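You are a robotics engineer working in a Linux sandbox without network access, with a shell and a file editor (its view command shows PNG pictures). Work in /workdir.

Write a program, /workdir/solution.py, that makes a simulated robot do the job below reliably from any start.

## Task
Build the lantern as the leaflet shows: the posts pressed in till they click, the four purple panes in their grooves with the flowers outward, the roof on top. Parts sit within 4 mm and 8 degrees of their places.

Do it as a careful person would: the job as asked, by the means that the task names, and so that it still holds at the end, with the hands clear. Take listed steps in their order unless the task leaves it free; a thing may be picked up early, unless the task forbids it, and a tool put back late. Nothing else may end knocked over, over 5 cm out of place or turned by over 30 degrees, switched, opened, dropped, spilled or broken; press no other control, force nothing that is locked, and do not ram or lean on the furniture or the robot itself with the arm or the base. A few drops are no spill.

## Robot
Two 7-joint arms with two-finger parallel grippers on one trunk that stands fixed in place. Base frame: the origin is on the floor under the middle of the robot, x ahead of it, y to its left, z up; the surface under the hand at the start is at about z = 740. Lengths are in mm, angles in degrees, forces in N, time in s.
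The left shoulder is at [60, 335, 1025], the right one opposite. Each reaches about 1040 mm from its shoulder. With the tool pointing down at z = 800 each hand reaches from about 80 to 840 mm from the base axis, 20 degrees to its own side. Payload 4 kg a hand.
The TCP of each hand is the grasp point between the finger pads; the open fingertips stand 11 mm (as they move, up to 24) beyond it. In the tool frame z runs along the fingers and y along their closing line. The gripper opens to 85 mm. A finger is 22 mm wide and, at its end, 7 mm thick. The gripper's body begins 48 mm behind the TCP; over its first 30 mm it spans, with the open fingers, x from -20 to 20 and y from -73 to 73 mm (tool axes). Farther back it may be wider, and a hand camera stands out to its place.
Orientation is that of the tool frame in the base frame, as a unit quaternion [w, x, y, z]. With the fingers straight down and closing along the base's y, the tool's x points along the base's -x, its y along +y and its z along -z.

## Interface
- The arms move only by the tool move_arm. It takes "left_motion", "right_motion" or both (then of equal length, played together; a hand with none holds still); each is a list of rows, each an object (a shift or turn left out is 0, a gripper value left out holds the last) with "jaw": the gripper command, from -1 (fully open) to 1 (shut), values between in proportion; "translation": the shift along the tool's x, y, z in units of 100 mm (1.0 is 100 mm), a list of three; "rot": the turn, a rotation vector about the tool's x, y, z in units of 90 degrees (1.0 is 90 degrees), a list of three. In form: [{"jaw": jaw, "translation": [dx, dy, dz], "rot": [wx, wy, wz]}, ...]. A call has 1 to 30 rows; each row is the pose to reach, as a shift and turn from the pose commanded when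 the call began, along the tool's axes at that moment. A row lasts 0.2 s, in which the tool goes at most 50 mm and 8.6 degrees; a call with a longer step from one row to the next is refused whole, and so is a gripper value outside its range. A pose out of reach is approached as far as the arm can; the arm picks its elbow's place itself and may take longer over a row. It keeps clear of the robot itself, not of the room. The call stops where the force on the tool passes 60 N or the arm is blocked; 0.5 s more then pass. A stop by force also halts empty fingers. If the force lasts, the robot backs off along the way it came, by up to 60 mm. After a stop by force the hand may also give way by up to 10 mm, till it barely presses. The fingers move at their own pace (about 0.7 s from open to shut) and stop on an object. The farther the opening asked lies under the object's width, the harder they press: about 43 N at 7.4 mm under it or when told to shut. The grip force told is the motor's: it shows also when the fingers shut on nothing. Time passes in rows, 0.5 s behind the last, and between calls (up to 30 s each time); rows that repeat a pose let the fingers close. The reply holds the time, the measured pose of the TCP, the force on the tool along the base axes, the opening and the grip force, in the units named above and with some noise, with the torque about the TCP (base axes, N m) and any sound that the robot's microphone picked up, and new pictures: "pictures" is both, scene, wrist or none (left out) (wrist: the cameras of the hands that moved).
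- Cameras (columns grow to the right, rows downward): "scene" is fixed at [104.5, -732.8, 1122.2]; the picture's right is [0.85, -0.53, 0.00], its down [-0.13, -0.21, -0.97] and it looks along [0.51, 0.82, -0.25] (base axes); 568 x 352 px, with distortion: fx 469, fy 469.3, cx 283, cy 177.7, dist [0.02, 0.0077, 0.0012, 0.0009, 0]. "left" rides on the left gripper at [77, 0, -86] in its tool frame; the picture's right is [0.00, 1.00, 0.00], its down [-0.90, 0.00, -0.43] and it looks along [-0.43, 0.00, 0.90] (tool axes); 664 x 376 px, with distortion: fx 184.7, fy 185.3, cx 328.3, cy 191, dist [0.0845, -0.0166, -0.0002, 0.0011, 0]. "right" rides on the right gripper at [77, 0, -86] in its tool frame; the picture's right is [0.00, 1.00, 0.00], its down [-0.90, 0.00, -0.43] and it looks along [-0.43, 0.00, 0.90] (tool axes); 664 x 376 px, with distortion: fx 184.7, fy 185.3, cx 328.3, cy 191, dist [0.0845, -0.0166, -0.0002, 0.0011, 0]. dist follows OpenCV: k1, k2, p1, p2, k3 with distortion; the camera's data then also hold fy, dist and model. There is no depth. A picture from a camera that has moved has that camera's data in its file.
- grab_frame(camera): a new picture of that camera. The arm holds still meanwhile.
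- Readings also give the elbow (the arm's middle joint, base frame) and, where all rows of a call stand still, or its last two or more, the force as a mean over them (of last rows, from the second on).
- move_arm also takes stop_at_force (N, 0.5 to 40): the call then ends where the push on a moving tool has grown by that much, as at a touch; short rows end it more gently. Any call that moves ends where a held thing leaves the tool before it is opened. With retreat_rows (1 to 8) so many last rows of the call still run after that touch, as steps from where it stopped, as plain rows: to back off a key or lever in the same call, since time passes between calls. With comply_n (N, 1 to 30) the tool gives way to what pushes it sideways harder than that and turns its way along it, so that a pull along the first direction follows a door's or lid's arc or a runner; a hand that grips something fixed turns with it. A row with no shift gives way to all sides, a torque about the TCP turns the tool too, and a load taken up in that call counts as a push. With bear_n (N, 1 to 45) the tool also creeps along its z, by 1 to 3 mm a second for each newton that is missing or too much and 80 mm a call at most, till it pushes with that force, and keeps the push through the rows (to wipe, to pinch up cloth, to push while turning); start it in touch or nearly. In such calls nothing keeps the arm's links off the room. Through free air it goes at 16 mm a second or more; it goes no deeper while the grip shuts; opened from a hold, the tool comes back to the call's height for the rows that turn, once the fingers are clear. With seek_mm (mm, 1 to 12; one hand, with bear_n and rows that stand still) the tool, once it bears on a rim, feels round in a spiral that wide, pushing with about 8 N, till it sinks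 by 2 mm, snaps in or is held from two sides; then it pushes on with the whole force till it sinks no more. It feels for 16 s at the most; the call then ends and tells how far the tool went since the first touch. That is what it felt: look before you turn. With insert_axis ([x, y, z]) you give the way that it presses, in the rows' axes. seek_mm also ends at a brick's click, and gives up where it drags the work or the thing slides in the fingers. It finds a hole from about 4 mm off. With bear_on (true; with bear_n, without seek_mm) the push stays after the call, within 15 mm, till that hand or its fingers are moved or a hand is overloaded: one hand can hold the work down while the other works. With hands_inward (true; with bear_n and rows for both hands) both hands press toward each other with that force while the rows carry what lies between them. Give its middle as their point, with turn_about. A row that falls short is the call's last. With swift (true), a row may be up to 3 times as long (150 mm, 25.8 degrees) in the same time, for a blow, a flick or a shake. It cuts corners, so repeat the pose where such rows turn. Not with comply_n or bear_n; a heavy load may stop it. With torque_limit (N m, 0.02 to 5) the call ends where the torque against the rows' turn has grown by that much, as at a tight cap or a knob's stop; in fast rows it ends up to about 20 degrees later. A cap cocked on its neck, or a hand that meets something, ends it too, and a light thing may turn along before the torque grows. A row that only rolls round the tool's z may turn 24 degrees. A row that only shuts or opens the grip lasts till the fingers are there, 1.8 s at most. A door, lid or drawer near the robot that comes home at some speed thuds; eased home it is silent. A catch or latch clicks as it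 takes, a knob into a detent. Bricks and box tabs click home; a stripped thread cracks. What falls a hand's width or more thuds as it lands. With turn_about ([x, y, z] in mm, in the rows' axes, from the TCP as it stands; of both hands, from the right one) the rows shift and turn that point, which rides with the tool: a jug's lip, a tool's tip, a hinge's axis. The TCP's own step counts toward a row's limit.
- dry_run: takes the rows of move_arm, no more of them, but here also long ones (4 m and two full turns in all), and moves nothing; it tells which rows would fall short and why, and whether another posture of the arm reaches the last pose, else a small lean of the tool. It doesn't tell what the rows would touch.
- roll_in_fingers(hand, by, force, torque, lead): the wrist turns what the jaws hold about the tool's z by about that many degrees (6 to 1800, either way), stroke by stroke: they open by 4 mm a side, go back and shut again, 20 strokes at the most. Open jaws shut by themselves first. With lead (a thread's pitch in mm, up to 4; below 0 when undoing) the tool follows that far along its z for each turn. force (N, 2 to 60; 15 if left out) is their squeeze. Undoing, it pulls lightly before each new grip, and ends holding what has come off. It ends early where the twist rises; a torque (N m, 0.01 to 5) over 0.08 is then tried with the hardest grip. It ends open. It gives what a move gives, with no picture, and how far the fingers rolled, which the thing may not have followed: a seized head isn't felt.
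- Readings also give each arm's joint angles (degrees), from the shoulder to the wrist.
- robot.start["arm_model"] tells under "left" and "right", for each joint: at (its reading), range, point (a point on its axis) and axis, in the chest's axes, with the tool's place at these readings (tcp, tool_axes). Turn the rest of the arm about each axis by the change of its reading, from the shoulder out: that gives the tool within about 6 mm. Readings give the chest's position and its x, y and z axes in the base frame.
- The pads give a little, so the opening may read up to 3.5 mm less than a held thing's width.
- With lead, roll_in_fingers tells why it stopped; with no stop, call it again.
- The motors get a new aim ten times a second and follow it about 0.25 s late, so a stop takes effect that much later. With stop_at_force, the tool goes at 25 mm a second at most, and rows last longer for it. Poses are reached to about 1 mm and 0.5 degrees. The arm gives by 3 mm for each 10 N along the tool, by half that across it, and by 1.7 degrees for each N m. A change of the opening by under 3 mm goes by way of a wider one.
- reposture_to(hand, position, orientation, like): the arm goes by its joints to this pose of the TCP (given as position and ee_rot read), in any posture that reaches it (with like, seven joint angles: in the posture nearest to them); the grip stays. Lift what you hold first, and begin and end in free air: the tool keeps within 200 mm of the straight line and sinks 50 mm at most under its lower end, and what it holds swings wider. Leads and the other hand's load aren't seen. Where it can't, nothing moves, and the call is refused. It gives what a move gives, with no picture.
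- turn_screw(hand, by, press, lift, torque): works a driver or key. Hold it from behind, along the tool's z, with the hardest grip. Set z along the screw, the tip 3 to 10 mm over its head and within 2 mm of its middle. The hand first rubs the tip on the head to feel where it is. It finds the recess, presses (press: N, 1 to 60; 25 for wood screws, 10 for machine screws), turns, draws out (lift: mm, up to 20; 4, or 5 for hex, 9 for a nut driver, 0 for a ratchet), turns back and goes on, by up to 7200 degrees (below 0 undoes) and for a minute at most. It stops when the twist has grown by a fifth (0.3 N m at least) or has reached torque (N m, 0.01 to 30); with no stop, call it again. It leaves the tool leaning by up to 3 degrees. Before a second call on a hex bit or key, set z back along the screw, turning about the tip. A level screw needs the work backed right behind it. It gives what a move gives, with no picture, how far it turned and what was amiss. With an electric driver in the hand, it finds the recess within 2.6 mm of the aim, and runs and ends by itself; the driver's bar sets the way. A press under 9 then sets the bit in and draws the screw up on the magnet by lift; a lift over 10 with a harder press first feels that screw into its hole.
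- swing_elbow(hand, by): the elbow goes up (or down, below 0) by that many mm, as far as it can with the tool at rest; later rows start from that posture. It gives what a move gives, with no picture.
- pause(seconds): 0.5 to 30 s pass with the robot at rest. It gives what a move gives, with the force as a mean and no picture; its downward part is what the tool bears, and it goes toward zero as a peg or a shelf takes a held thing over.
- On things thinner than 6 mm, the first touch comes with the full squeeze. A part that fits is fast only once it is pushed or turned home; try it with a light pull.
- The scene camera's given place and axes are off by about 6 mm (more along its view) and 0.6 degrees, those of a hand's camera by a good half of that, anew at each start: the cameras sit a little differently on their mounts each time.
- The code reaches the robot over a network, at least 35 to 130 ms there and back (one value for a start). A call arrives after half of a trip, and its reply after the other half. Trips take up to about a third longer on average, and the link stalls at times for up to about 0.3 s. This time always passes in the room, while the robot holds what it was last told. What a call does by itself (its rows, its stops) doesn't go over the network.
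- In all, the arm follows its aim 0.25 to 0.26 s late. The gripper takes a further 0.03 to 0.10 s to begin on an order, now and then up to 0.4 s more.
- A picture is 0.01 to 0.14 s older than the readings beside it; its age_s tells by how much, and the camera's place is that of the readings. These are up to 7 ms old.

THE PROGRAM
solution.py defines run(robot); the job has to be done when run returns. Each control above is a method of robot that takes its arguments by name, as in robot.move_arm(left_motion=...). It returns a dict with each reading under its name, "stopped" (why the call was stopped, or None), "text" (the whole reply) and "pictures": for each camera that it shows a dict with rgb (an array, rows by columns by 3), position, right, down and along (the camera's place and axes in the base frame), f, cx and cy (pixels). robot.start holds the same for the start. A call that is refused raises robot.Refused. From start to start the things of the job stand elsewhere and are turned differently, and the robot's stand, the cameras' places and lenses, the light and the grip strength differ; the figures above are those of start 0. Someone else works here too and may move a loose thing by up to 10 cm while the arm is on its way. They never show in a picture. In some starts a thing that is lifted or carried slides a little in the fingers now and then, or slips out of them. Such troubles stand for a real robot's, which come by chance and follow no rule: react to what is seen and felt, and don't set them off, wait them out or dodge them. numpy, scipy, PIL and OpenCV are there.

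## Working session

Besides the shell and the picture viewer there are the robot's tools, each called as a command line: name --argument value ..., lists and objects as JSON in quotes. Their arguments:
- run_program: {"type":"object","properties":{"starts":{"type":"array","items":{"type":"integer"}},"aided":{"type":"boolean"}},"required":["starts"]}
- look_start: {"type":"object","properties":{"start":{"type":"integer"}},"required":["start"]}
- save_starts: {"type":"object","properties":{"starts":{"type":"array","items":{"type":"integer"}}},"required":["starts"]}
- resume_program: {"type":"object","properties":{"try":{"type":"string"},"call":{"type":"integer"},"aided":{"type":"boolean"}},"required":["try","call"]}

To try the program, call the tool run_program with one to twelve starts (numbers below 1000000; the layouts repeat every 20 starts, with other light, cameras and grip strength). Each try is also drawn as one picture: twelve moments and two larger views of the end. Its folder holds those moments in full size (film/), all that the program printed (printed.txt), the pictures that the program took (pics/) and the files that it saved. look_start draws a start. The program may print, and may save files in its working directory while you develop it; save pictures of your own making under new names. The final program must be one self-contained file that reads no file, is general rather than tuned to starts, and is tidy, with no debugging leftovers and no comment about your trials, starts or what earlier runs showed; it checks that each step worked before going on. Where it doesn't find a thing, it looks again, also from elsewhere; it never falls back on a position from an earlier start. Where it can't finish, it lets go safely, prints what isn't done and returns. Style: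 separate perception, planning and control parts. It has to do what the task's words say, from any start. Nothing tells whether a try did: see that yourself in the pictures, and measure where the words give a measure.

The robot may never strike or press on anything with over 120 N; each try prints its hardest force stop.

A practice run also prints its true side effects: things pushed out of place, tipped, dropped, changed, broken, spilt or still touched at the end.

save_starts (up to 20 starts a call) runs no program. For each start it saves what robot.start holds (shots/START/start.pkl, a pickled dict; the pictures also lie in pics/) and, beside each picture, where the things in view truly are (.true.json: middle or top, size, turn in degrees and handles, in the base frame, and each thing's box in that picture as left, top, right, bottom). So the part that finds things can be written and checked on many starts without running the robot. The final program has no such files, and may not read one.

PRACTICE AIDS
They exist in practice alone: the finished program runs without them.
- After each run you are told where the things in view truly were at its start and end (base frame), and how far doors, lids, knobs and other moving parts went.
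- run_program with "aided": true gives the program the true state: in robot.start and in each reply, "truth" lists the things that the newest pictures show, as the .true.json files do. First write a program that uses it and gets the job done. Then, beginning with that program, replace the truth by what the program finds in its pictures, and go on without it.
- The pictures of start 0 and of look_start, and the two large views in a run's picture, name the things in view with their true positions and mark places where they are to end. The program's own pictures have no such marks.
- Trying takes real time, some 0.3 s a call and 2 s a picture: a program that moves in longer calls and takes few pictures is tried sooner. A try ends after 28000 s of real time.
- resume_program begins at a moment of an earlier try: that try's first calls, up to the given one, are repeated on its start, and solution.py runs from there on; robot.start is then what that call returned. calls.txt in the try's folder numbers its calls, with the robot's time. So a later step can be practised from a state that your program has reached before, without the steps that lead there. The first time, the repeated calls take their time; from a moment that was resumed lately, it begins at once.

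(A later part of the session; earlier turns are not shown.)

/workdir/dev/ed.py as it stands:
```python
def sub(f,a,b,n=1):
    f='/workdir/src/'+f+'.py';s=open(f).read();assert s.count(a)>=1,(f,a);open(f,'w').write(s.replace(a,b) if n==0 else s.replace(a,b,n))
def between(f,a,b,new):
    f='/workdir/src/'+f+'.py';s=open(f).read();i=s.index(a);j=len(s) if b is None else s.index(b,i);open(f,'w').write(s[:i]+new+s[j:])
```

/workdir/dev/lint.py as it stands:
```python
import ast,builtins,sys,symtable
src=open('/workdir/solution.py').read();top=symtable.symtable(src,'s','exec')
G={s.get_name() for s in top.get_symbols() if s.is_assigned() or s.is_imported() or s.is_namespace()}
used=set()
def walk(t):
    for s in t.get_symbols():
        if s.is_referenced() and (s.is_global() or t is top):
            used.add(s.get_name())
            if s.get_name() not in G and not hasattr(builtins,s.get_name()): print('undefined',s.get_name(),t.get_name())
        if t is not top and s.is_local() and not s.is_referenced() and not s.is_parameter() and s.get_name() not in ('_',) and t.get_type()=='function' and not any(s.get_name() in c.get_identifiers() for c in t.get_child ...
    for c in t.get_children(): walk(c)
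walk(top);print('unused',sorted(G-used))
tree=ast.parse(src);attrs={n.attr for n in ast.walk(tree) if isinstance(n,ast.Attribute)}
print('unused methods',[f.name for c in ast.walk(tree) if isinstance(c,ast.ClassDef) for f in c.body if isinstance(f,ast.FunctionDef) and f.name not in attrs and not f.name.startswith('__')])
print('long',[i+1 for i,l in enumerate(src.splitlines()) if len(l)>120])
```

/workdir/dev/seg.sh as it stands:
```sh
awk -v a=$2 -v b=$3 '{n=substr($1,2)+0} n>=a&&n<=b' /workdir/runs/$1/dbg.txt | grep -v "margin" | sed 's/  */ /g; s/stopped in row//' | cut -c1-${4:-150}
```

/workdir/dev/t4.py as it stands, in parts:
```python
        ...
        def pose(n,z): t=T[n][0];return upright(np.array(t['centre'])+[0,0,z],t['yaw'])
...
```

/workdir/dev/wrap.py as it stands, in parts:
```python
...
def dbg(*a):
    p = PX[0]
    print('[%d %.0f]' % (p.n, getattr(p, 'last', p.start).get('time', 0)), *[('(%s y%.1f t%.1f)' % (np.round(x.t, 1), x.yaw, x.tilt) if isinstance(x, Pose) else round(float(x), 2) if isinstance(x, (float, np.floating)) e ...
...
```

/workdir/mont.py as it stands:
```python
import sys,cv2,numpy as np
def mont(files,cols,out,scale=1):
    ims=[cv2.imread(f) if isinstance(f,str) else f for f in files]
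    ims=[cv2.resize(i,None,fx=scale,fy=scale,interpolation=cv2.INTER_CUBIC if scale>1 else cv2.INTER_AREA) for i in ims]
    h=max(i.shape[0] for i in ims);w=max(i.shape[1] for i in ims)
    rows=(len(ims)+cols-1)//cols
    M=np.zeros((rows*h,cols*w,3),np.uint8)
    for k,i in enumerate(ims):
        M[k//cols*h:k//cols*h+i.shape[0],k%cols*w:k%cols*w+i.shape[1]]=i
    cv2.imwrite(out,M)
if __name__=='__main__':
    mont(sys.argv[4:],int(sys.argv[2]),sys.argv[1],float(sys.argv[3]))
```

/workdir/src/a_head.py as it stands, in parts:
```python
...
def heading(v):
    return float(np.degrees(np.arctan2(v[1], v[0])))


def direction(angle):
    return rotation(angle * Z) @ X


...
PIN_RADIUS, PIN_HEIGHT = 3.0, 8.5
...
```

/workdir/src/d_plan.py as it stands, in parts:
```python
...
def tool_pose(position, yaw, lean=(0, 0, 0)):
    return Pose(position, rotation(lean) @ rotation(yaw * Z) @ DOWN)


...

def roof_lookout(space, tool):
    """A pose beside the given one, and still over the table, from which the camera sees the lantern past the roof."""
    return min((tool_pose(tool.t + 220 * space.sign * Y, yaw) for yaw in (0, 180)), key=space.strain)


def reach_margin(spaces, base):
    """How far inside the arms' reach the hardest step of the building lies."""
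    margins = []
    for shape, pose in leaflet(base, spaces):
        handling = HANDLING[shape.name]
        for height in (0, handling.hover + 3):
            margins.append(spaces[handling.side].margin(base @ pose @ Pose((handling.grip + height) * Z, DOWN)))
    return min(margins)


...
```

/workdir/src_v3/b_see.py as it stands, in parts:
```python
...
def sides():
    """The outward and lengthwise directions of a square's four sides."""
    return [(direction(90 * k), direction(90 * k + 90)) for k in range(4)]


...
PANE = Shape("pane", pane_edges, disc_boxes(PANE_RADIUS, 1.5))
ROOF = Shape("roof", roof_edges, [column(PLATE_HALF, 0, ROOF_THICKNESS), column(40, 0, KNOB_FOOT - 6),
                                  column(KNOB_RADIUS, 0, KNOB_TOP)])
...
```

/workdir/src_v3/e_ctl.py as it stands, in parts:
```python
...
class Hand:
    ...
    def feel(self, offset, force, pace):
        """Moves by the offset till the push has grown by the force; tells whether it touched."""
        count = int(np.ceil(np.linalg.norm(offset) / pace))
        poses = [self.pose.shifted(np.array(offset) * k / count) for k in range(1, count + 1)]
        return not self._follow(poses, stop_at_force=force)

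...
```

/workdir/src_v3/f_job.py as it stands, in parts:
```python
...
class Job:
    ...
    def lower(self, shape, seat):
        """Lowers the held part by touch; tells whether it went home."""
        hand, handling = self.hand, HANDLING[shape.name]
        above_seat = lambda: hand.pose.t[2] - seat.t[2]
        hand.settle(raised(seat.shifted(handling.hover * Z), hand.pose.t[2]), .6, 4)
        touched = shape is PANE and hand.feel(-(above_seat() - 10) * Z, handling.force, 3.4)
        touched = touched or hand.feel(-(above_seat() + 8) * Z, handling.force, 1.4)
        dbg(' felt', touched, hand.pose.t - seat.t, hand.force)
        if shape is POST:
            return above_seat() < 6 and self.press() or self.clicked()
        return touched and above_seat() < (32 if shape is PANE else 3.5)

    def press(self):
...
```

```bash
cd /workdir/dev; cat > e11.py <<'EOF'
from ed import *
between('d_plan','def roof_lookout','def reach_margin','''def roof_lookout(space, tool):
    """A pose beside the seating one, and still over the table, that shows a side of the lantern past the roof."""
    way = max((tool.R @ out for out, _ in sides()), key=lambda way: way @ direction(100 * space.sign))
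    return min((tool_pose(tool.t + 220 * way, heading(way) + yaw) for yaw in (-90, 90)), key=space.strain)


''')
sub('f_job','''        """Lowers the held part by touch; tells whether it went home."""
''','''        """Lowers the held part by touch; tells whether it went home.

        A roof that has caught the round tips of the pins slides down them under a firmer push.
        """
''')
sub('f_job','''        return touched and above_seat() < (32 if shape is PANE else 3.5)
''','''        if shape is ROOF and 3 < above_seat() < PIN_HEIGHT - 1:
            touched = hand.feel(-10 * Z, 9, 1.3)
            dbg(' pushed', touched, hand.pose.t - seat.t, hand.force)
        return touched and above_seat() < (32 if shape is PANE else 3.5)
''')
EOF
python3 e11.py; grep -n -A3 "^def sides" ../src/b_see.py; python3 build.py final; python3 lint.py | tail -3; python3 build.py
```

```text
153:def sides():
154-    """The outward and lengthwise directions of a square's four sides."""
155-    return [(direction(90 * k), direction(90 * k + 90)) for k in range(4)]
156-
1995 lines
unused ['run']
unused methods []
long []
2052 lines
```

run_program --starts '[132,146,140,143,147,154,158,141]'

```text
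start 132: the program ran to its end; ended at 1197 s after 432 calls; force stops 0; side effects: none; picture: runs/034_start132/film.png
truly, at the start (base frame, mm): lantern base middle [426.0, -14.0, 751.0], turned -144.0 degrees; battery candle middle [267.0, 529.0, 760.0], turned 47.0 degrees; amber shade middle [243.0, 40.0, 770.0], turned -53.0 degrees; purple pane middle [285.0, -250.0, 812.0], turned -90.0 degrees; purple pane middle [355.0, -280.0, 812.0], turned -90.0 degrees; purple pane middle [425.0, -250.0, 812.0], turned -90.0 degrees; purple pane middle [495.0, -281.0, 812.0], turned -90.0 degrees; lantern roof middle [513.0, 345.0, 771.0], turned 41.0 degrees; grooved post middle [270.0, 290.0, 821.0], turned -90.0 degrees; grooved post middle [270.0, 215.0, 821.0], turned -90.0 degrees; grooved post middle [345.0, 290.0, 821.0], turned -90.0 degrees; grooved post middle [345.0, 215.0, 821.0], turned -90.0 degrees; pane board middle [401.0, -303.0, 754.0], turned -90.0 degrees; lantern leaflet middle [696.0, -134.0, 873.0], turned -83.0 degrees; post board middle [390.0, 310.0, 750.0], turned -90.0 degrees
truly, at the end (base frame, mm): lantern base middle [426.0, -15.0, 751.0], turned -144.0 degrees; purple pane middle [480.0, 22.0, 818.0], turned 126.0 degrees; purple pane middle [463.0, -68.0, 818.0], turned 36.0 degrees; purple pane middle [389.0, 37.0, 818.0], turned -144.0 degrees; purple pane middle [374.0, -52.0, 818.0], turned -54.0 degrees; lantern roof middle [426.0, -16.0, 905.0], turned -54.0 degrees; grooved post middle [517.0, -30.0, 818.0], turned -144.0 degrees; grooved post middle [412.0, -105.0, 818.0], turned -144.0 degrees; grooved post middle [336.0, -1.0, 818.0], turned 36.0 degrees; post board middle [390.0, 310.0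, 750.0], turned -90.0 degrees; pane board middle [401.0, -303.0, 754.0], turned -90.0 degrees
Trouble with a post: the post left the fingers.
Trouble with a post: the post does not go in.
Trouble with a post: the post does not go in.
Trouble with a post: the post does not go in.
Trouble with a post: the post left the fingers.
Trouble with a candle: the candle is not where it was.
The lantern is built.

start 146: the program ran to its end; ended at 882 s after 305 calls; force stops 0; side effects: none; picture: runs/034_start146/film.png
truly, at the start (base frame, mm): lantern base middle [425.0, 7.0, 751.0], turned -145.0 degrees; battery candle middle [462.0, 487.0, 768.0], turned -98.0 degrees; amber shade middle [372.0, 555.0, 770.0], turned -67.0 degrees; purple pane middle [352.0, -231.0, 812.0], turned -91.0 degrees; purple pane middle [422.0, -262.0, 812.0], turned -91.0 degrees; purple pane middle [492.0, -234.0, 812.0], turned -91.0 degrees; purple pane middle [562.0, -265.0, 812.0], turned -91.0 degrees; lantern roof middle [525.0, 239.0, 771.0], turned -66.0 degrees; grooved post middle [314.0, 339.0, 821.0], turned -90.0 degrees; grooved post middle [314.0, 264.0, 821.0], turned -90.0 degrees; grooved post middle [389.0, 338.0, 821.0], turned -90.0 degrees; grooved post middle [389.0, 263.0, 821.0], turned -90.0 degrees; pane board middle [467.0, -286.0, 754.0], turned -91.0 degrees; post board middle [434.0, 358.0, 750.0], turned -90.0 degrees; lantern leaflet middle [796.0, 48.0, 873.0], turned -96.0 degrees
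truly, at the end (base frame, mm): lantern base middle [425.0, 7.0, 751.0], turned -145.0 degrees; amber shade middle [426.0, 7.0, 788.0], turned -147.0 degrees; purple pane middle [477.0, 43.0, 818.0], turned 125.0 degrees; purple pane middle [366.0, -264.0, 769.0], turned -99.0 degrees; purple pane middle [462.0, -47.0, 818.0], turned 35.0 degrees; purple pane middle [388.0, 59.0, 818.0], turned -145.0 degrees; lantern roof middle [525.0, 239.0, 771.0], turned -66.0 degrees; grooved post middle [410.0, -83.0, 818.0], turned -145.0 degrees; grooved post middle [515.0, -9.0, 818.0], turned -144.0 degrees; grooved post middle [335.0, 22.0, 818.0], turned -145.0 degrees; grooved post middle [440.0, 97.0, 818.0], turned -144.0 degrees; post board middle [434.0, 358.0, 750.0], turned -90.0 degrees; pane board middle [467.0, -286.0, 754.0], turned -91.0 degrees
Trouble with a pane: the pane left the fingers.
Trouble with a pane: the fingers missed the pane.
Trouble with a pane: the fingers missed the pane.
Trouble with a pane: the fingers missed the pane.
Trouble with a pane: the fingers missed the pane.
Trouble with a pane: the fingers missed the pane.
Trouble with a pane: the fingers missed the pane.
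Trouble with a pane: the pane left the fingers.
Trouble with a pane: the fingers missed the pane.
Stopped: the fingers missed the pane.
Not done; not yet in the lantern: pane, roof.

start 140: the program ran to its end; ended at 481 s after 177 calls; force stops 0; side effects: none; picture: runs/034_start140/film.png
truly, at the start (base frame, mm): lantern base middle [542.0, 14.0, 751.0], turned -49.0 degrees; battery candle middle [382.0, 110.0, 760.0], turned -68.0 degrees; amber shade middle [611.0, 491.0, 778.0], turned 146.0 degrees; purple pane middle [434.0, -230.0, 812.0], turned -98.0 degrees; purple pane middle [500.0, -269.0, 812.0], turned -98.0 degrees; purple pane middle [573.0, -249.0, 812.0], turned -98.0 degrees; purple pane middle [638.0, -288.0, 812.0], turned -98.0 degrees; lantern roof middle [643.0, 267.0, 771.0], turned -5.0 degrees; grooved post middle [414.0, 372.0, 821.0], turned -97.0 degrees; grooved post middle [405.0, 297.0, 821.0], turned -97.0 degrees; grooved post middle [489.0, 363.0, 821.0], turned -97.0 degrees; grooved post middle [480.0, 288.0, 821.0], turned -97.0 degrees; pane board middle [542.0, -297.0, 754.0], turned -98.0 degrees; post board middle [536.0, 377.0, 750.0], turned -97.0 degrees
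truly, at the end (base frame, mm): lantern base middle [543.0, 13.0, 751.0], turned -49.0 degrees; purple pane middle [592.0, 55.0, 818.0], turned 131.0 degrees; purple pane middle [585.0, -36.0, 818.0], turned 41.0 degrees; purple pane middle [501.0, 62.0, 818.0], turned -139.0 degrees; purple pane middle [494.0, -28.0, 818.0], turned -48.0 degrees; lantern roof middle [543.0, 13.0, 905.0], turned -49.0 degrees; grooved post middle [537.0, -78.0, 818.0], turned -139.0 degrees; grooved post middle [634.0, 7.0, 818.0], turned -139.0 degrees; grooved post middle [452.0, 20.0, 818.0], turned -139.0 degrees; grooved post middle [549.0, 104.0, 818.0], turned -139.0 degrees; post board middle [536.0, 377.0, 750.0], turned -97.0 degrees; pane board middle [542.0, -297.0, 754.0], turned -98.0 degrees
The lantern is built.

start 143: the program ran to its end; ended at 568 s after 218 calls; force stops 0; side effects: none; picture: runs/034_start143/film.png
truly, at the start (base frame, mm): lantern base middle [581.0, 117.0, 751.0], turned 48.0 degrees; battery candle middle [488.0, 280.0, 760.0], turned 29.0 degrees; amber shade middle [526.0, 673.0, 770.0], turned -167.0 degrees; purple pane middle [507.0, -129.0, 812.0], turned -100.0 degrees; purple pane middle [571.0, -171.0, 812.0], turned -100.0 degrees; purple pane middle [645.0, -154.0, 812.0], turned -100.0 degrees; purple pane middle [709.0, -197.0, 812.0], turned -100.0 degrees; lantern roof middle [734.0, 497.0, 771.0], turned 152.0 degrees; grooved post middle [470.0, 440.0, 821.0], turned -90.0 degrees; grooved post middle [470.0, 365.0, 821.0], turned -90.0 degrees; grooved post middle [545.0, 440.0, 821.0], turned -90.0 degrees; grooved post middle [545.0, 365.0, 821.0], turned -90.0 degrees; pane board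 middle [612.0, -202.0, 754.0], turned -100.0 degrees; post board middle [590.0, 460.0, 750.0], turned -90.0 degrees
truly, at the end (base frame, mm): lantern base middle [509.0, 74.0, 751.0], turned 49.0 degrees; purple pane middle [558.0, 31.0, 818.0], turned 49.0 degrees; purple pane middle [466.0, 27.0, 818.0], turned -41.0 degrees; lantern roof middle [510.0, 74.0, 905.0], turned 49.0 degrees; grooved post middle [516.0, -17.0, 818.0], turned -131.0 degrees; grooved post middle [418.0, 68.0, 818.0], turned -130.0 degrees; post board middle [590.0, 460.0, 750.0], turned -90.0 degrees
Trouble with a roof: the roof left the fingers.
The lantern is built.

start 147: the program ran to its end; ended at 506 s after 191 calls; force stops 0; side effects: none; picture: runs/034_start147/film.png
truly, at the start (base frame, mm): lantern base middle [471.0, 69.0, 751.0], turned 162.0 degrees; battery candle middle [479.0, 530.0, 760.0], turned -148.0 degrees; amber shade middle [533.0, 213.0, 775.0], turned -161.0 degrees; purple pane middle [414.0, -180.0, 812.0], turned -89.0 degrees; purple pane middle [484.0, -208.0, 812.0], turned -89.0 degrees; purple pane middle [554.0, -177.0, 812.0], turned -89.0 degrees; purple pane middle [624.0, -205.0, 812.0], turned -89.0 degrees; lantern roof middle [630.0, 411.0, 771.0], turned 69.0 degrees; grooved post middle [370.0, 340.0, 821.0], turned -90.0 degrees; grooved post middle [370.0, 265.0, 821.0], turned -90.0 degrees; grooved post middle [445.0, 340.0, 821.0], turned -90.0 degrees; grooved post middle [445.0, 265.0, 821.0], turned -90.0 degrees; post board middle [490.0, 360.0, 750.0], turned -90.0 degrees; pane board middle [530.0, -229.0, 754.0], turned -89.0 degrees; lantern leaflet middle [811.0, -7.0, 873.0],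 turned -89.0 degrees
truly, at the end (base frame, mm): lantern base middle [472.0, 69.0, 751.0], turned 162.0 degrees; amber shade middle [473.0, 68.0, 788.0], turned 106.0 degrees; purple pane middle [493.0, 130.0, 818.0], turned 162.0 degrees; purple pane middle [451.0, 8.0, 818.0], turned -18.0 degrees; lantern roof middle [472.0, 68.0, 905.0], turned 72.0 degrees; grooved post middle [514.0, -12.0, 818.0], turned -108.0 degrees; grooved post middle [554.0, 110.0, 818.0], turned -108.0 degrees; grooved post middle [391.0, 28.0, 818.0], turned -108.0 degrees; post board middle [490.0, 360.0, 750.0], turned -90.0 degrees
The lantern is built.

start 154: the program ran to its end; ended at 512 s after 182 calls; force stops 0; side effects: none; picture: runs/034_start154/film.png
truly, at the start (base frame, mm): lantern base middle [359.0, -71.0, 751.0], turned -15.0 degrees; battery candle middle [245.0, 497.0, 760.0], turned -6.0 degrees; amber shade middle [258.0, 103.0, 770.0], turned 22.0 degrees; purple pane middle [292.0, -267.0, 812.0], turned -91.0 degrees; purple pane middle [361.0, -298.0, 812.0], turned -91.0 degrees; purple pane middle [432.0, -270.0, 812.0], turned -91.0 degrees; purple pane middle [501.0, -302.0, 812.0], turned -91.0 degrees; lantern roof middle [463.0, 419.0, 771.0], turned -174.0 degrees; grooved post middle [270.0, 290.0, 821.0], turned -90.0 degrees; grooved post middle [270.0, 215.0, 821.0], turned -90.0 degrees; grooved post middle [345.0, 290.0, 821.0], turned -90.0 degrees; grooved post middle [345.0, 215.0, 821.0], turned -90.0 degrees; pane board middle [406.0, -322.0, 754.0], turned -91.0 degrees; post board middle [390.0, 310.0, 750.0], turned -90.0 degrees; lantern leaflet middle [727.0, -94.0, 873.0], turned -81.0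 degrees
truly, at the end (base frame, mm): lantern base middle [359.0, -71.0, 751.0], turned -15.0 degrees; purple pane middle [377.0, -9.0, 818.0], turned 165.0 degrees; purple pane middle [341.0, -133.0, 818.0], turned -15.0 degrees; purple pane middle [297.0, -53.0, 818.0], turned -105.0 degrees; lantern roof middle [358.0, -72.0, 905.0], turned 165.0 degrees; grooved post middle [404.0, -150.0, 818.0], turned -105.0 degrees; grooved post middle [438.0, -26.0, 818.0], turned -106.0 degrees; grooved post middle [280.0, -117.0, 818.0], turned 165.0 degrees; pane board middle [406.0, -322.0, 754.0], turned -91.0 degrees; post board middle [390.0, 310.0, 750.0], turned -90.0 degrees
The lantern is built.

start 158: the program ran to its end; ended at 485 s after 188 calls; force stops 0; side effects: none; picture: runs/034_start158/film.png
truly, at the start (base frame, mm): lantern base middle [538.0, 13.0, 751.0], turned -51.0 degrees; battery candle middle [384.0, 57.0, 760.0], turned -93.0 degrees; amber shade middle [551.0, 375.0, 778.0], turned 178.0 degrees; purple pane middle [446.0, -219.0, 812.0], turned -97.0 degrees; purple pane middle [513.0, -257.0, 812.0], turned -97.0 degrees; purple pane middle [586.0, -235.0, 812.0], turned -97.0 degrees; purple pane middle [652.0, -273.0, 812.0], turned -97.0 degrees; lantern roof middle [687.0, 372.0, 771.0], turned -179.0 degrees; grooved post middle [450.0, 314.0, 821.0], turned -90.0 degrees; grooved post middle [450.0, 239.0, 821.0], turned -90.0 degrees; grooved post middle [525.0, 315.0, 821.0], turned -90.0 degrees; grooved post middle [525.0, 240.0, 821.0], turned -90.0 degrees; pane board middle [555.0, -284.0, 754.0], turned -97.0 degrees; post board middle [570.0, 335.0, 750.0], turned -90.0 degrees
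truly, at the end (base frame, mm): lantern base middle [539.0, 13.0, 751.0], turned -51.0 degrees; amber shade middle [540.0, 14.0, 788.0], turned 127.0 degrees; purple pane middle [590.0, 52.0, 818.0], turned 129.0 degrees; purple pane middle [579.0, -38.0, 818.0], turned 39.0 degrees; purple pane middle [500.0, 63.0, 818.0], turned -141.0 degrees; purple pane middle [489.0, -27.0, 818.0], turned -51.0 degrees; lantern roof middle [540.0, 12.0, 905.0], turned 129.0 degrees; grooved post middle [630.0, 3.0, 818.0], turned -141.0 degrees; grooved post middle [529.0, -78.0, 818.0], turned -142.0 degrees; grooved post middle [449.0, 22.0, 818.0], turned -141.0 degrees; post board middle [570.0, 335.0, 750.0], turned -90.0 degrees; pane board middle [555.0, -284.0, 754.0], turned -97.0 degrees
The lantern is built.

start 141: the program ran to its end; ended at 507 s after 185 calls; force stops 0; side effects: none; picture: runs/034_start141/film.png
truly, at the start (base frame, mm): lantern base middle [364.0, 18.0, 751.0], turned -66.0 degrees; battery candle middle [365.0, 436.0, 768.0], turned -61.0 degrees; amber shade middle [461.0, 448.0, 778.0], turned 25.0 degrees; purple pane middle [328.0, -217.0, 812.0], turned -98.0 degrees; purple pane middle [393.0, -257.0, 812.0], turned -98.0 degrees; purple pane middle [466.0, -238.0, 812.0], turned -98.0 degrees; purple pane middle [531.0, -278.0, 812.0], turned -98.0 degrees; lantern roof middle [533.0, 261.0, 771.0], turned -100.0 degrees; grooved post middle [339.0, 360.0, 821.0], turned -95.0 degrees; grooved post middle [333.0, 286.0, 821.0], turned -95.0 degrees; grooved post middle [414.0, 354.0, 821.0], turned -95.0 degrees; grooved post middle [408.0, 279.0, 821.0], turned -95.0 degrees; pane board middle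 [434.0, -286.0, 754.0], turned -98.0 degrees; post board middle [461.0, 370.0, 750.0], turned -95.0 degrees; lantern leaflet middle [795.0, 23.0, 873.0], turned -77.0 degrees
truly, at the end (base frame, mm): lantern base middle [365.0, 17.0, 751.0], turned -66.0 degrees; amber shade middle [365.0, 16.0, 788.0], turned -41.0 degrees; purple pane middle [424.0, 42.0, 818.0], turned 114.0 degrees; purple pane middle [390.0, -43.0, 818.0], turned 24.0 degrees; purple pane middle [339.0, 76.0, 818.0], turned -156.0 degrees; purple pane middle [305.0, -8.0, 818.0], turned -66.0 degrees; lantern roof middle [365.0, 16.0, 905.0], turned -156.0 degrees; grooved post middle [332.0, -68.0, 818.0], turned -156.0 degrees; grooved post middle [450.0, -16.0, 818.0], turned -157.0 degrees; grooved post middle [280.0, 50.0, 818.0], turned -156.0 degrees; post board middle [461.0, 370.0, 750.0], turned -95.0 degrees; pane board middle [434.0, -286.0, 754.0], turned -98.0 degrees
The lantern is built.
```

```bash
cd /workdir/dev; grep -n "TROUBLE" ../runs/034_start146/dbg.txt | cut -c1-80 | head -3; grep -h "stray\|confirm\|grip \|TROUBLE\|>>" ../runs/034_start146/dbg.txt | awk '/TROUBLE/{f=1} f' | sed 's/  */ /g' | cut -c1-130 | head -50; echo; grep -h "stray\|confirm\|grip \|TROUBLE\|felt\|held\|offer" ../runs/034_start132/dbg.txt | awk '/TROUBLE/{f=1} f' | sed 's/  */ /g' | cut -c1-150 | head -26; cat pics.py | head -20
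```

```text
94:[132 359] TROUBLE pane the pane left the fingers
121:[183 506] TROUBLE pane the fingers missed the pane
129:[202 558] TROUBLE pane the fingers missed the pane
[132 359] TROUBLE pane the pane left the fingers
[138 377] stray pane ([ 357. -254.1 768. ] y25.3 t89.5)
[141 396] confirm pane ([ 492.2 -233.1 811.1] y88.9 t0.3) 0.96 0.0
[145 405] grip ([ 491.9 -233.1 856.4] y-91.0 t179.8) [ 0.05 0.33 -0.25] 1.2 [ 0.23 -0.16 0.05]
[154 427] >> stopped in row 5 (right hand): TOUCH
[158 434] confirm pane ([ 562.5 -265.8 810.9] y89.2 t0.0) 0.95 0.0
[162 442] grip ([ 562.6 -265.4 855.6] y89.4 t180.0) [0.38 0.12 0.26] 0.8 [-0.65 0.08 0.07]
[167 459] >> stopped in row 6 (right hand): TOUCH
[173 474] confirm pane ([ 356.3 -253.9 770.4] y4.9 t89.8) 1.0 0.0
[175 485] confirm pane ([ 355.9 -253.7 768.5] y83.6 t90.5) 0.98 0.0
[177 496] confirm pane ([ 356.1 -253.9 768.3] y-40.2 t88.8) 0.97 0.0
[182 504] >> stopped in row 12 (left hand): TOUCH
[183 506] grip ([ 374.2 -282.7 793.2] y-146.7 t156.3) [ 1.2 -0.23 -6.13] 46.3 [-0.25 0.54 3.4 ]
[183 506] TROUBLE pane the fingers missed the pane
[190 526] stray pane ([ 355.6 -252.9 766.9] y-102.6 t88.1)
[193 540] confirm pane ([ 355.5 -253. 767.5] y-84.0 t88.1) 0.98 0.0
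[195 547] confirm pane ([ 355.4 -253. 767.8] y-89.4 t88.5) 0.98 0.0
[201 557] >> stopped in row 12 (left hand): TOUCH
[202 558] grip ([ 358.4 -219.9 792.7] y174.1 t156.3) [ 0.99 -0.57 -6.2 ] 46.3 [0.04 0.32 3.66]
[202 558] TROUBLE pane the fingers missed the pane
[209 578] stray pane ([ 355.6 -256.3 767.1] y-77.9 t88.0)
[212 592] confirm pane ([ 355.4 -256.2 767.8] y-84.8 t88.1) 1.0 0.0
[214 599] confirm pane ([ 355.4 -256.2 768.1] y-87.1 t88.0) 0.99 0.0
[220 609] >> stopped in row 13 (left hand): TOUCH
[221 611] grip ([ 332.9 -232.3 791.7] y-139.4 t156.3) [ 1.59 -1.58 -5.47] 48.4 [-0.34 0.11 4.12]
[221 611] TROUBLE pane the fingers missed the pane
[228 632] stray pane ([ 358.2 -261.5 767.6] y-44.2 t88.4)
[231 646] confirm pane ([ 358.1 -261.3 768.1] y-87.3 t87.5) 0.92 0.0
[233 653] confirm pane ([ 357.9 -261.1 768.2] y-84.0 t88.4) 0.95 0.0
[239 663] >> stopped in row 12 (left hand): TOUCH
[240 664] >> stopped in row 3 (left hand): the held thing left the tool
[240 664] grip ([ 358. -296.8 793.2] y1.8 t153.3) [ 0.98 1.93 -6.39] 48.3 [-0.28 0.41 2.88]
[240 664] TROUBLE pane the fingers missed the pane
[247 686] stray pane ([ 358.4 -261.4 766.9] y-31.8 t88.7)
[250 704] confirm pane ([ 358.2 -261.4 767.8] y-88.6 t88.3) 0.92 0.0
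[252 711] confirm pane ([ 358.2 -261.3 768.6] y-82.2 t88.3) 0.99 0.0
[254 717] >> stopped in row 13 (left hand): TOUCH
[255 718] grip ([ 390.3 -257.8 792.4] y-82.9 t155.1) [ 1.15 0.78 -3.87] 48.8 [-1.07 -0.29 2.36]
[255 718] TROUBLE pane the fingers missed the pane
[262 739] stray pane ([ 359.1 -261.3 767.1] y109.5 t92.8)
[265 754] confirm pane ([ 359.2 -261.5 767.6] y-89.3 t86.1) 0.94 0.0
[267 761] confirm pane ([ 359. -261.4 767.5] y-91.8 t86.9) 0.92 0.0
[269 767] >> stopped in row 12 (left hand): TOUCH
[270 769] grip ([ 324.5 -264.3 791.2] y-89.4 t154.3) [ 2.84 -0.49 -6.04] 48.8 [0.14 0.13 3.71]
[270 769] TROUBLE pane the fingers missed the pane
[277 790] stray pane ([ 362.2 -262.6 767. ] y-39.8 t88.1)
[280 804] confirm pane ([ 361.9 -262.3 768.1] y-86.8 t87.7) 0.97 0.0
[282 811] confirm pane ([ 361.8 -262.2 768.1] y-95.2 t88.2) 0.99 0.0
[285 818] >> stopped in row 11 (left hand): TOUCH
[286 819] >> stopped in row 3 (left hand): the held thing left the tool

[72 207] TROUBLE post the post left the fingers
[79 227] stray post ([416.2 202.3 758.3] y-96.5 t85.1)
[80 246] confirm post ([416.6 202.2 758.4] y-96.8 t85.3) 0.99 0.22
[83 256] confirm post ([416.1 201.7 758.7] y-96.4 t85.7) 0.94 0.44
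[86 262] grip ([380.2 149.8 772.8] y54.9 t174.9) [0.1 0.05 0.37] 17.9 [-0.01 0.15 -0.06]
[87 264] offer ([ 430. -24.3 1009.1] y90.0 t134.9) ([ 430. 24.3 1030.9] y-90.0 t134.9)
[90 273] offered [-2.82 -0.17 -2.53] [ -0.28 -10.11 0.42] [0.84 0.84 0.82 0.64 0.54] 1.0
[91 277] offered [-1.19 -0.05 -5.16] [ 0.25 -7.97 0.35] [0.79 0.81 0.74 0.74 0.63] 0.94
[94 283] grip ([ 430.5 20. 1018.1] y-89.7 t116.7) [-0.28 0.42 -0.01] 18.2 [ 0.29 0.3 -0.1 ]
[98 293] held [0.34 0.37 0.32 0.38] 0.33 [ 0.28 0. -11.98] [-0.33 -0.17 -9.44] [ 0. 0.75 -0.02]
[100 301] held [0.31 0.3 0.27 0.29] 0.32 [ 0.28 0. -11.98] [ 0.3 0.02 -4.61] [-0.26 -5.71 0.02]
[102 308] felt False [ 1.31 -0.22 -5.52] [-1.8 0.1 5.2]
[107 317] held [0.32 0.24 0.3 0.33] 0.26 [ 0.28 0. -11.98] [ -0.28 -0.13 -13.77] [ 0.16 0.46 -0.04]
[109 325] held [0.12 0.19 0.18 0.19] 0.15 [ 0.28 0. -11.98] [ 0.84 -0.01 -5.68] [-0.3 -5.8 0.01]
[111 331] felt False [ 0.03 -0.88 -7.02] [-0.9 0.8 3.1]
[116 340] held [0.26 0.25 0.31 0.28] 0.24 [ 0.28 0. -11.98] [ -0.06 -0.09 -14.16] [-0. -0.4 -0.02]
[118 348] held [0.16 0.18 0.22 0.24] 0.11 [ 0.28 0. -11.98] [ 0.85 -0.06 -1.74] [-0.07 -6.47 -0.01]
[119 353] felt False [-0.18 0.9 -7.42] [ 0.1 -0.4 0.2]
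[124 362] held [0.24 0.29 0.35 0.34] 0.33 [ 0.28 0. -11.98] [-0.08 -0.07 1.5 ] [ 0.09 1.55 -0.01]
[126 370] held [0.11 0.11 0.07 0.16] 0.17 [ 0.28 0. -11.98] [ 0.03 0.13 -6.25] [-0.18 -5.94 0.02]
[130 379] felt False [ 0.45 0.2 -8.42] [-0.4 0.5 -0.1]
[135 388] held [0.29 0.28 0.23 0.24] 0.31 [ 0.28 0. -11.98] [-0.24 0.1 -1.36] [-0.17 1.23 0.01]
[137 396] held [0.11 0.1 0.12 0.07] 0.12 [ 0.28 0. -11.98] [ 0.19 0.12 -2.29] [ 0.01 -6.7 0.01]
[141 405] felt False [ 0.17 0.39 -7.62] [-0.6 0.2 0.7]
[145 413] held [0.24 0.21 0.26 0.28] 0.24 [ 0.28 0. -11.98] [ -0.71 0.01 -13.01] [-0.15 -0.21 0.01]
[147 421] held [0.12 0.11 0.09 0.16] 0.2 [ 0.28 0. -11.98] [ 0.24 0.21 -0.32] [-0.15 -5.87 0.06]
import pickle,sys,cv2,numpy as np
sys.path.insert(0,'/workdir')
from mont import mont
# usage: run out cols scale idx...   (idx may be a:b)
log=pickle.load(open(sys.argv[1]+'/log.pkl','rb'))
ims=[]
idx=[]
for a in sys.argv[5:]:
    idx+=list(range(*map(int,a.split(':')))) if ':' in a else [int(a)]
for i in idx:
    o=log[i][2]
    if isinstance(o,dict):
      for c,p in (o.get('pictures') or {}).items():
        im=cv2.imdecode(p['rgb'],1)[...,::-1].copy()
        cv2.putText(im,f'{i}{c[0]}',(4,16),0,.55,(0,0,255),2);ims.append(im)
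mont(ims,int(sys.argv[3]),sys.argv[2],float(sys.argv[4]))
```

View /workdir/runs/034_start146/film.png

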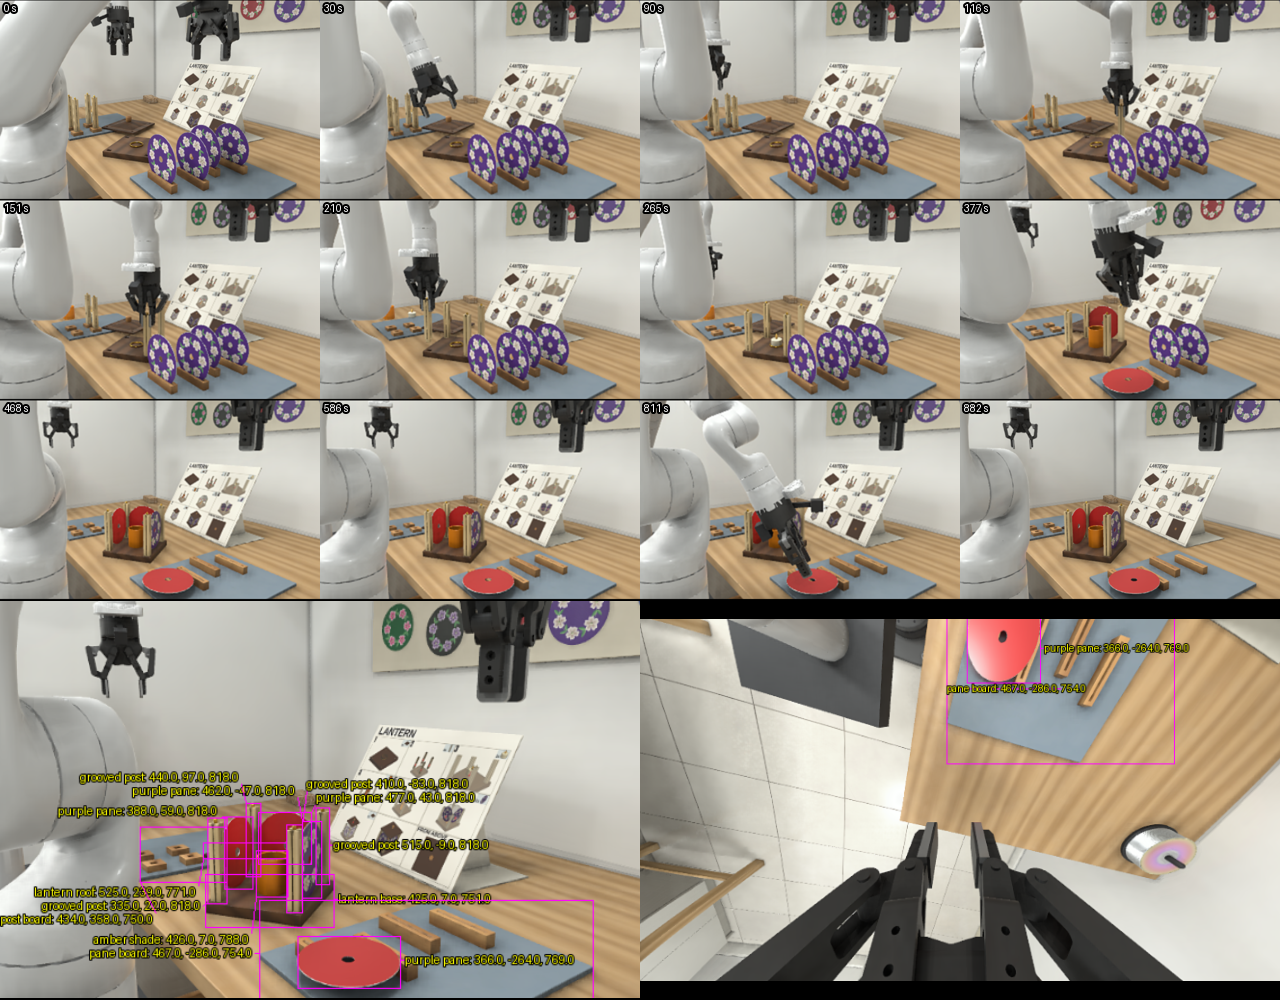

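```bash
cd /workdir/dev; python3 pics.py ../runs/034_start132 /tmp/p.png 3 0.8 82 89 90 97 99 106 108 117 125; sh seg.sh 034_start132 94 109 170; grep -h "stray\|confirm\|TROUBLE" ../runs/034_start132/dbg.txt | sed 's/  */ /g' | tail -22 | head -16| cut -c1-120
```

```text
[94 283] grip ([ 430.5 20. 1018.1] y-89.7 t116.7) [-0.28 0.42 -0.01] 18.2 [ 0.29 0.3 -0.1 ]
[98 293] held [0.34 0.37 0.32 0.38] 0.33 [ 0.28 0. -11.98] [-0.33 -0.17 -9.44] [ 0. 0.75 -0.02]
[98 293] track ([424.5 -15.2 758. ] y36.1 t0.0) 0.93 370
[100 301] held [0.31 0.3 0.27 0.29] 0.32 [ 0.28 0. -11.98] [ 0.3 0.02 -4.61] [-0.26 -5.71 0.02]
[100 301] track ([425.6 -14.8 758. ] y36.5 t0.0) 0.9 244
[102 308] felt False [ 1.31 -0.22 -5.52] [-1.8 0.1 5.2]
[103 310] >>  7 (left hand): TOUCH
[103 310] pushed [336.1 -1.5 863.4] [-0.2 0.5 0. ]
[104 312] pushed [335.5 -3. 861.9] [-3.3 -0.9 17. ]
[107 317] held [0.32 0.24 0.3 0.33] 0.26 [ 0.28 0. -11.98] [ -0.28 -0.13 -13.77] [ 0.16 0.46 -0.04]
[107 317] track ([424.9 -15.3 758. ] y36.0 t0.0) 0.94 374
[109 325] held [0.12 0.19 0.18 0.19] 0.15 [ 0.28 0. -11.98] [ 0.84 -0.01 -5.68] [-0.3 -5.8 0.01]
[109 325] track ([426.2 -14.7 758. ] y36.4 t0.0) 0.91 246
[83 256] confirm post ([416.1 201.7 758.7] y-96.4 t85.7) 0.94 0.44
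[152 434] TROUBLE post the post does not go in
[209 584] TROUBLE post the post does not go in
[260 728] TROUBLE post the post does not go in
[276 774] TROUBLE post the post left the fingers
[281 787] stray post ([285.1 -37.5 767.7] y142.6 t89.6)
[284 808] confirm post ([285.2 -37.8 767.1] y127.8 t90.0) 0.99 0.73
[286 817] confirm post ([285.3 -37.7 767. ] y95.6 t90.4) 0.9 0.68
[310 885] confirm candle ([264.3 530.6 740.2] y0.1 t7.8) 0.9 1.0
[312 892] confirm candle ([263.7 531.5 739.2] y0.3 t9.7) 0.0 0.5
[312 892] TROUBLE candle the candle is not where it was
[316 904] stray candle ([353.8 501.8 738.4] y-0.0 t2.7)
[320 917] confirm candle ([353.3 502.2 738.6] y-0.0 t1.7) 0.89 0.82
[322 924] confirm candle ([352.8 502.7 739.5] y-0.0 t1.6) 0.85 0.85
[341 972] confirm shade ([243. 39.8 740.2] y0.0 t0.6) 0.78 0.0
[343 979] confirm shade ([243.7 39.3 739. ] y-0.0 t0.5) 0.95 0.0
```

View /tmp/p.png

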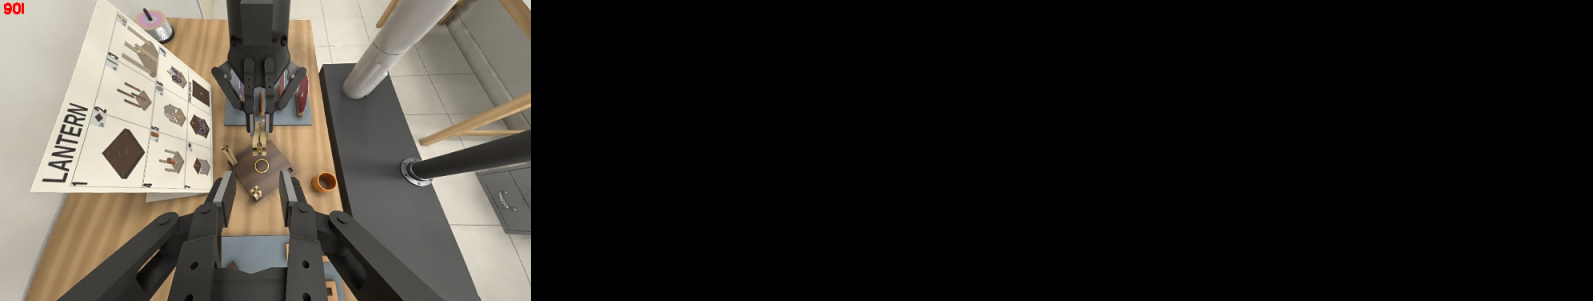

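```bash
cd /workdir/dev; python3 pics.py ../runs/034_start132 /tmp/p.png 2 1.2 91 98 100 107 109 118; grep -h "held" ../runs/034_start132/dbg.txt | head -4 | sed 's/  */ /g'
```

```text
[30 104] held [0.83 0.75 0.61 0.57] 0.85 [ 0.69 0. -12.99] [ 1.43 -0.28 -10.87] [ 0.01 -0.25 -0.07]
[32 113] held [0.9 0.88 0.78 0.67] 0.91 [ 0.69 0. -12.99] [ 1.44 -0.33 -9.58] [-0.04 -0.26 -0.07]
[44 139] held [0.87 0.87 0.81 0.66] 0.9 [ 0.31 0. -11.4 ] [ 0.92 -0.39 -8.99] [-0.06 -0.32 -0.08]
[46 147] held [0.87 0.88 0.78 0.61] 0.89 [ 0.31 0. -11.4 ] [ 1.07 -0.35 -8.78] [-0.03 -0.33 -0.08]
```

View /tmp/p.png

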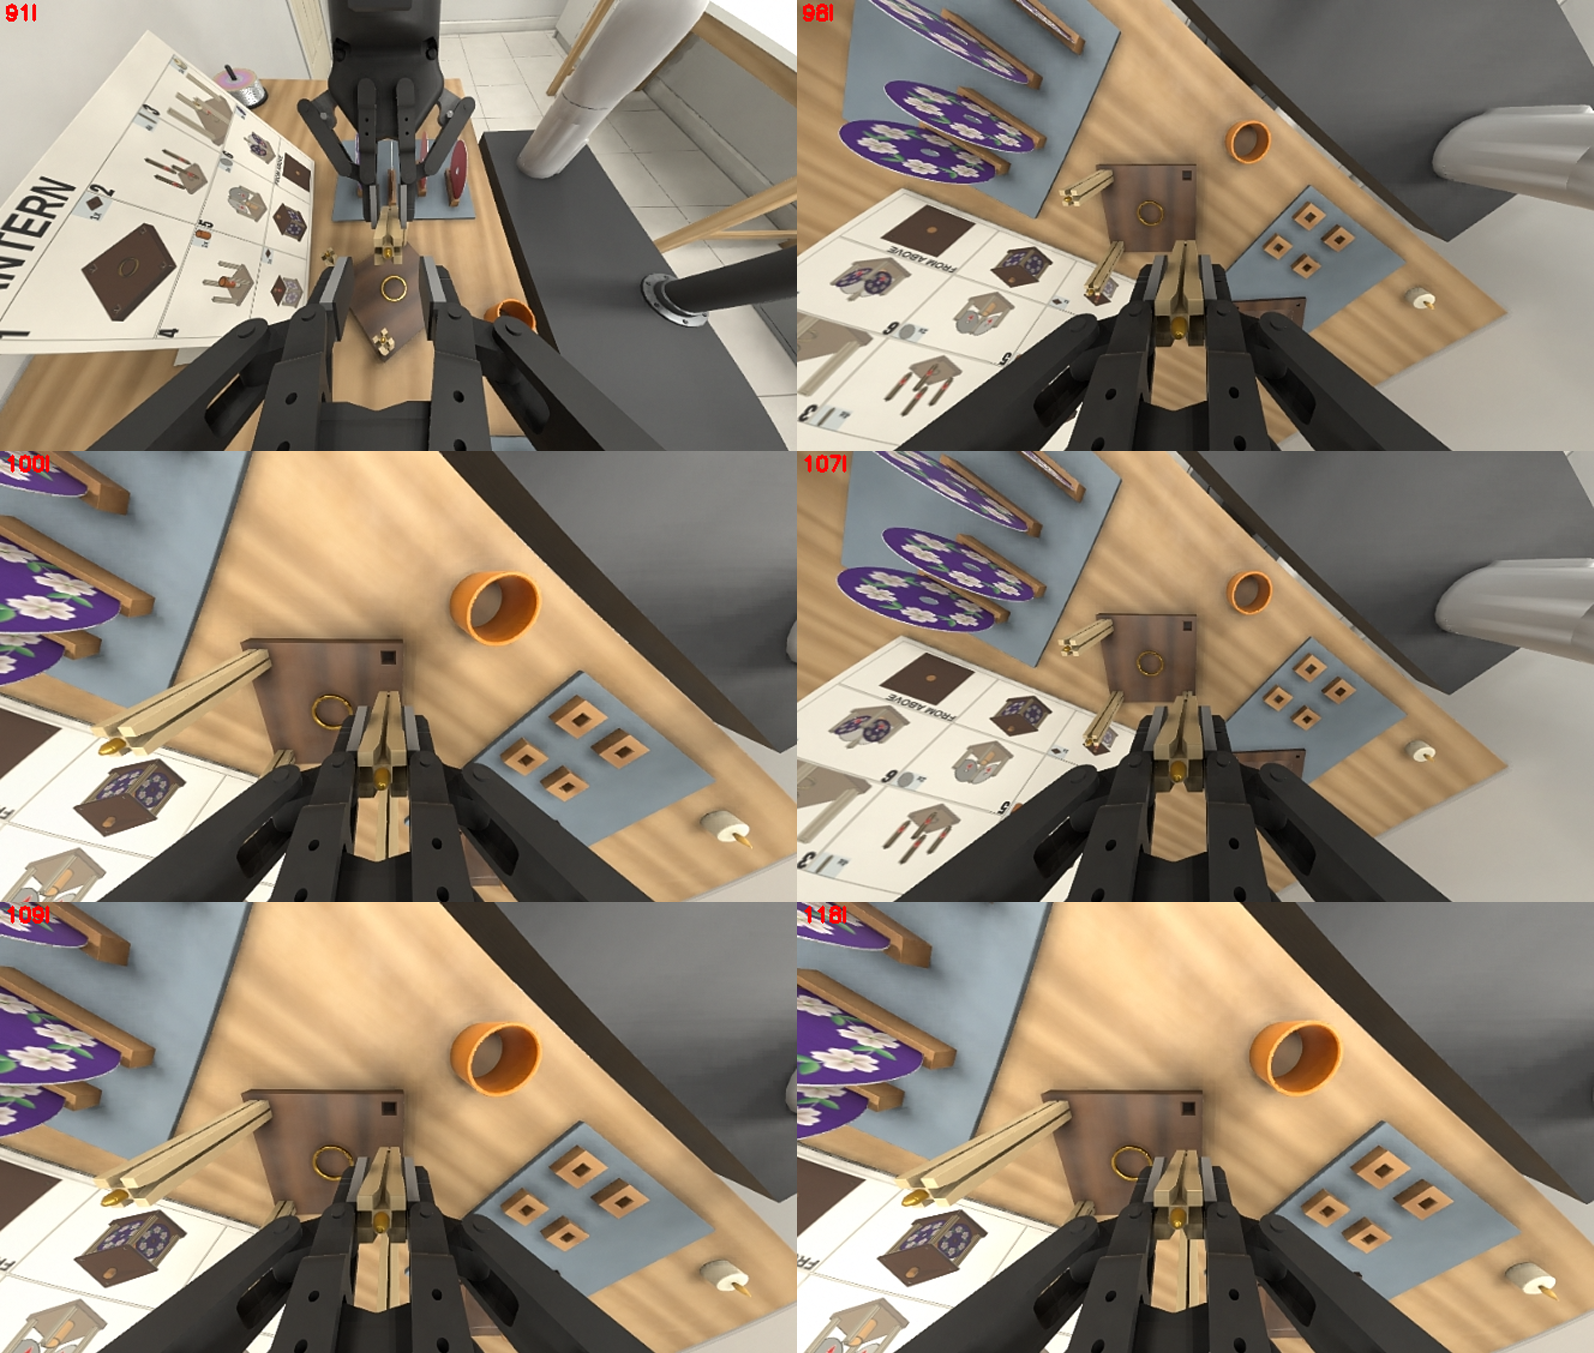

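```bash
cd /workdir/dev; cat dset.py | cut -c1-220 | head -40; grep calibrated ../runs/034_start132/dbg.txt | cut -c1-200; grep -l offered ../runs/*/dbg.txt | tr '\n' ' '
```

```text
from dropstat import *
def pp(s):
    m=re.match(r'\(\[(.*?)\] y(.*?) t',s);v=[*map(float,m.group(1).split())];return upright(v,float(m.group(2)))
def scene_at(name,m,txt,log):
    lines=[l for l in txt.splitlines() if l.startswith('[') and int(l[1:].split()[0])<=m]
    sc=Scene();sc.base=pp([l for l in lines if ' track ' in l][-1].split('track ')[1])
    stock={l.split()[3]:[pp(x) for x in re.findall(r'\(\[.*?\) ?',l)] for l in lines if '] stock' in l}
    drops=[l.split()[3] for l in lines if 'DROP' in l]
    spaces={s:Workspace(log[0][2],s) for s in ('left','right')};steps=leaflet(sc.base,spaces)
    n=6 if drops[0]=='pane' else 4
    sc.built=steps[:n]
    for shape in (POST,CANDLE,SHADE,PANE,ROOF):
        if shape.name in HOLDERS: sc.holders+=[Part(HOLDERS[shape.name],p) for p in stock[shape.name]]
        if any(s.shape is shape for s in steps[n:]): sc.loose+=[Part(shape,p) for p in stock[shape.name][drops.count(shape.name):]]
    return sc,spaces,steps[n+len(drops)-1]
def cases(pat):
    for name,m,shape,pos,k,tot,vs,T,new,txt in drop_cases(pat):
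        sc,spaces,step=scene_at(name,m,txt,load_log(name))
        yield name,m,step,vs,[t for t in T if shape in t['name'] and 'board' not in t['name'] and t['centre'][2]>700 and not (t['centre'][2]==812 and abs(t['tilt']-90)<4)],sc,spaces
[11 31] calibrated left ([425.8 -13.8 758. ] y36.1 t0.0) [3.62 1.1  3.15 0.3  0.3  0.6 ] [0.69 0.   0.   0.53 0.77 0.89 0.88 0.82]
[21 68] calibrated right ([425.7 -14.4 758. ] y36.5 t0.0) [-2.33  1.92  5.86 -0.03  0.41  0.24] [0.9  0.   0.   0.63 0.67 0.96 0.96 0.86]
../runs/013_start0/dbg.txt ../runs/013_start1/dbg.txt ../runs/013_start6/dbg.txt ../runs/013_start7/dbg.txt ../runs/016_start16/dbg.txt ../runs/026_start15/dbg.txt ../runs/026_start2/dbg.txt ../runs/029_start0/dbg.txt ../runs/030_start200/dbg.txt ../runs/030_start201/dbg.txt ../runs/030_start202/dbg.txt ../runs/030_start204/dbg.txt ../runs/030_start205/dbg.txt ../runs/030_start207/dbg.txt ../runs/032_start123/dbg.txt ../runs/034_start132/dbg.txt 
```

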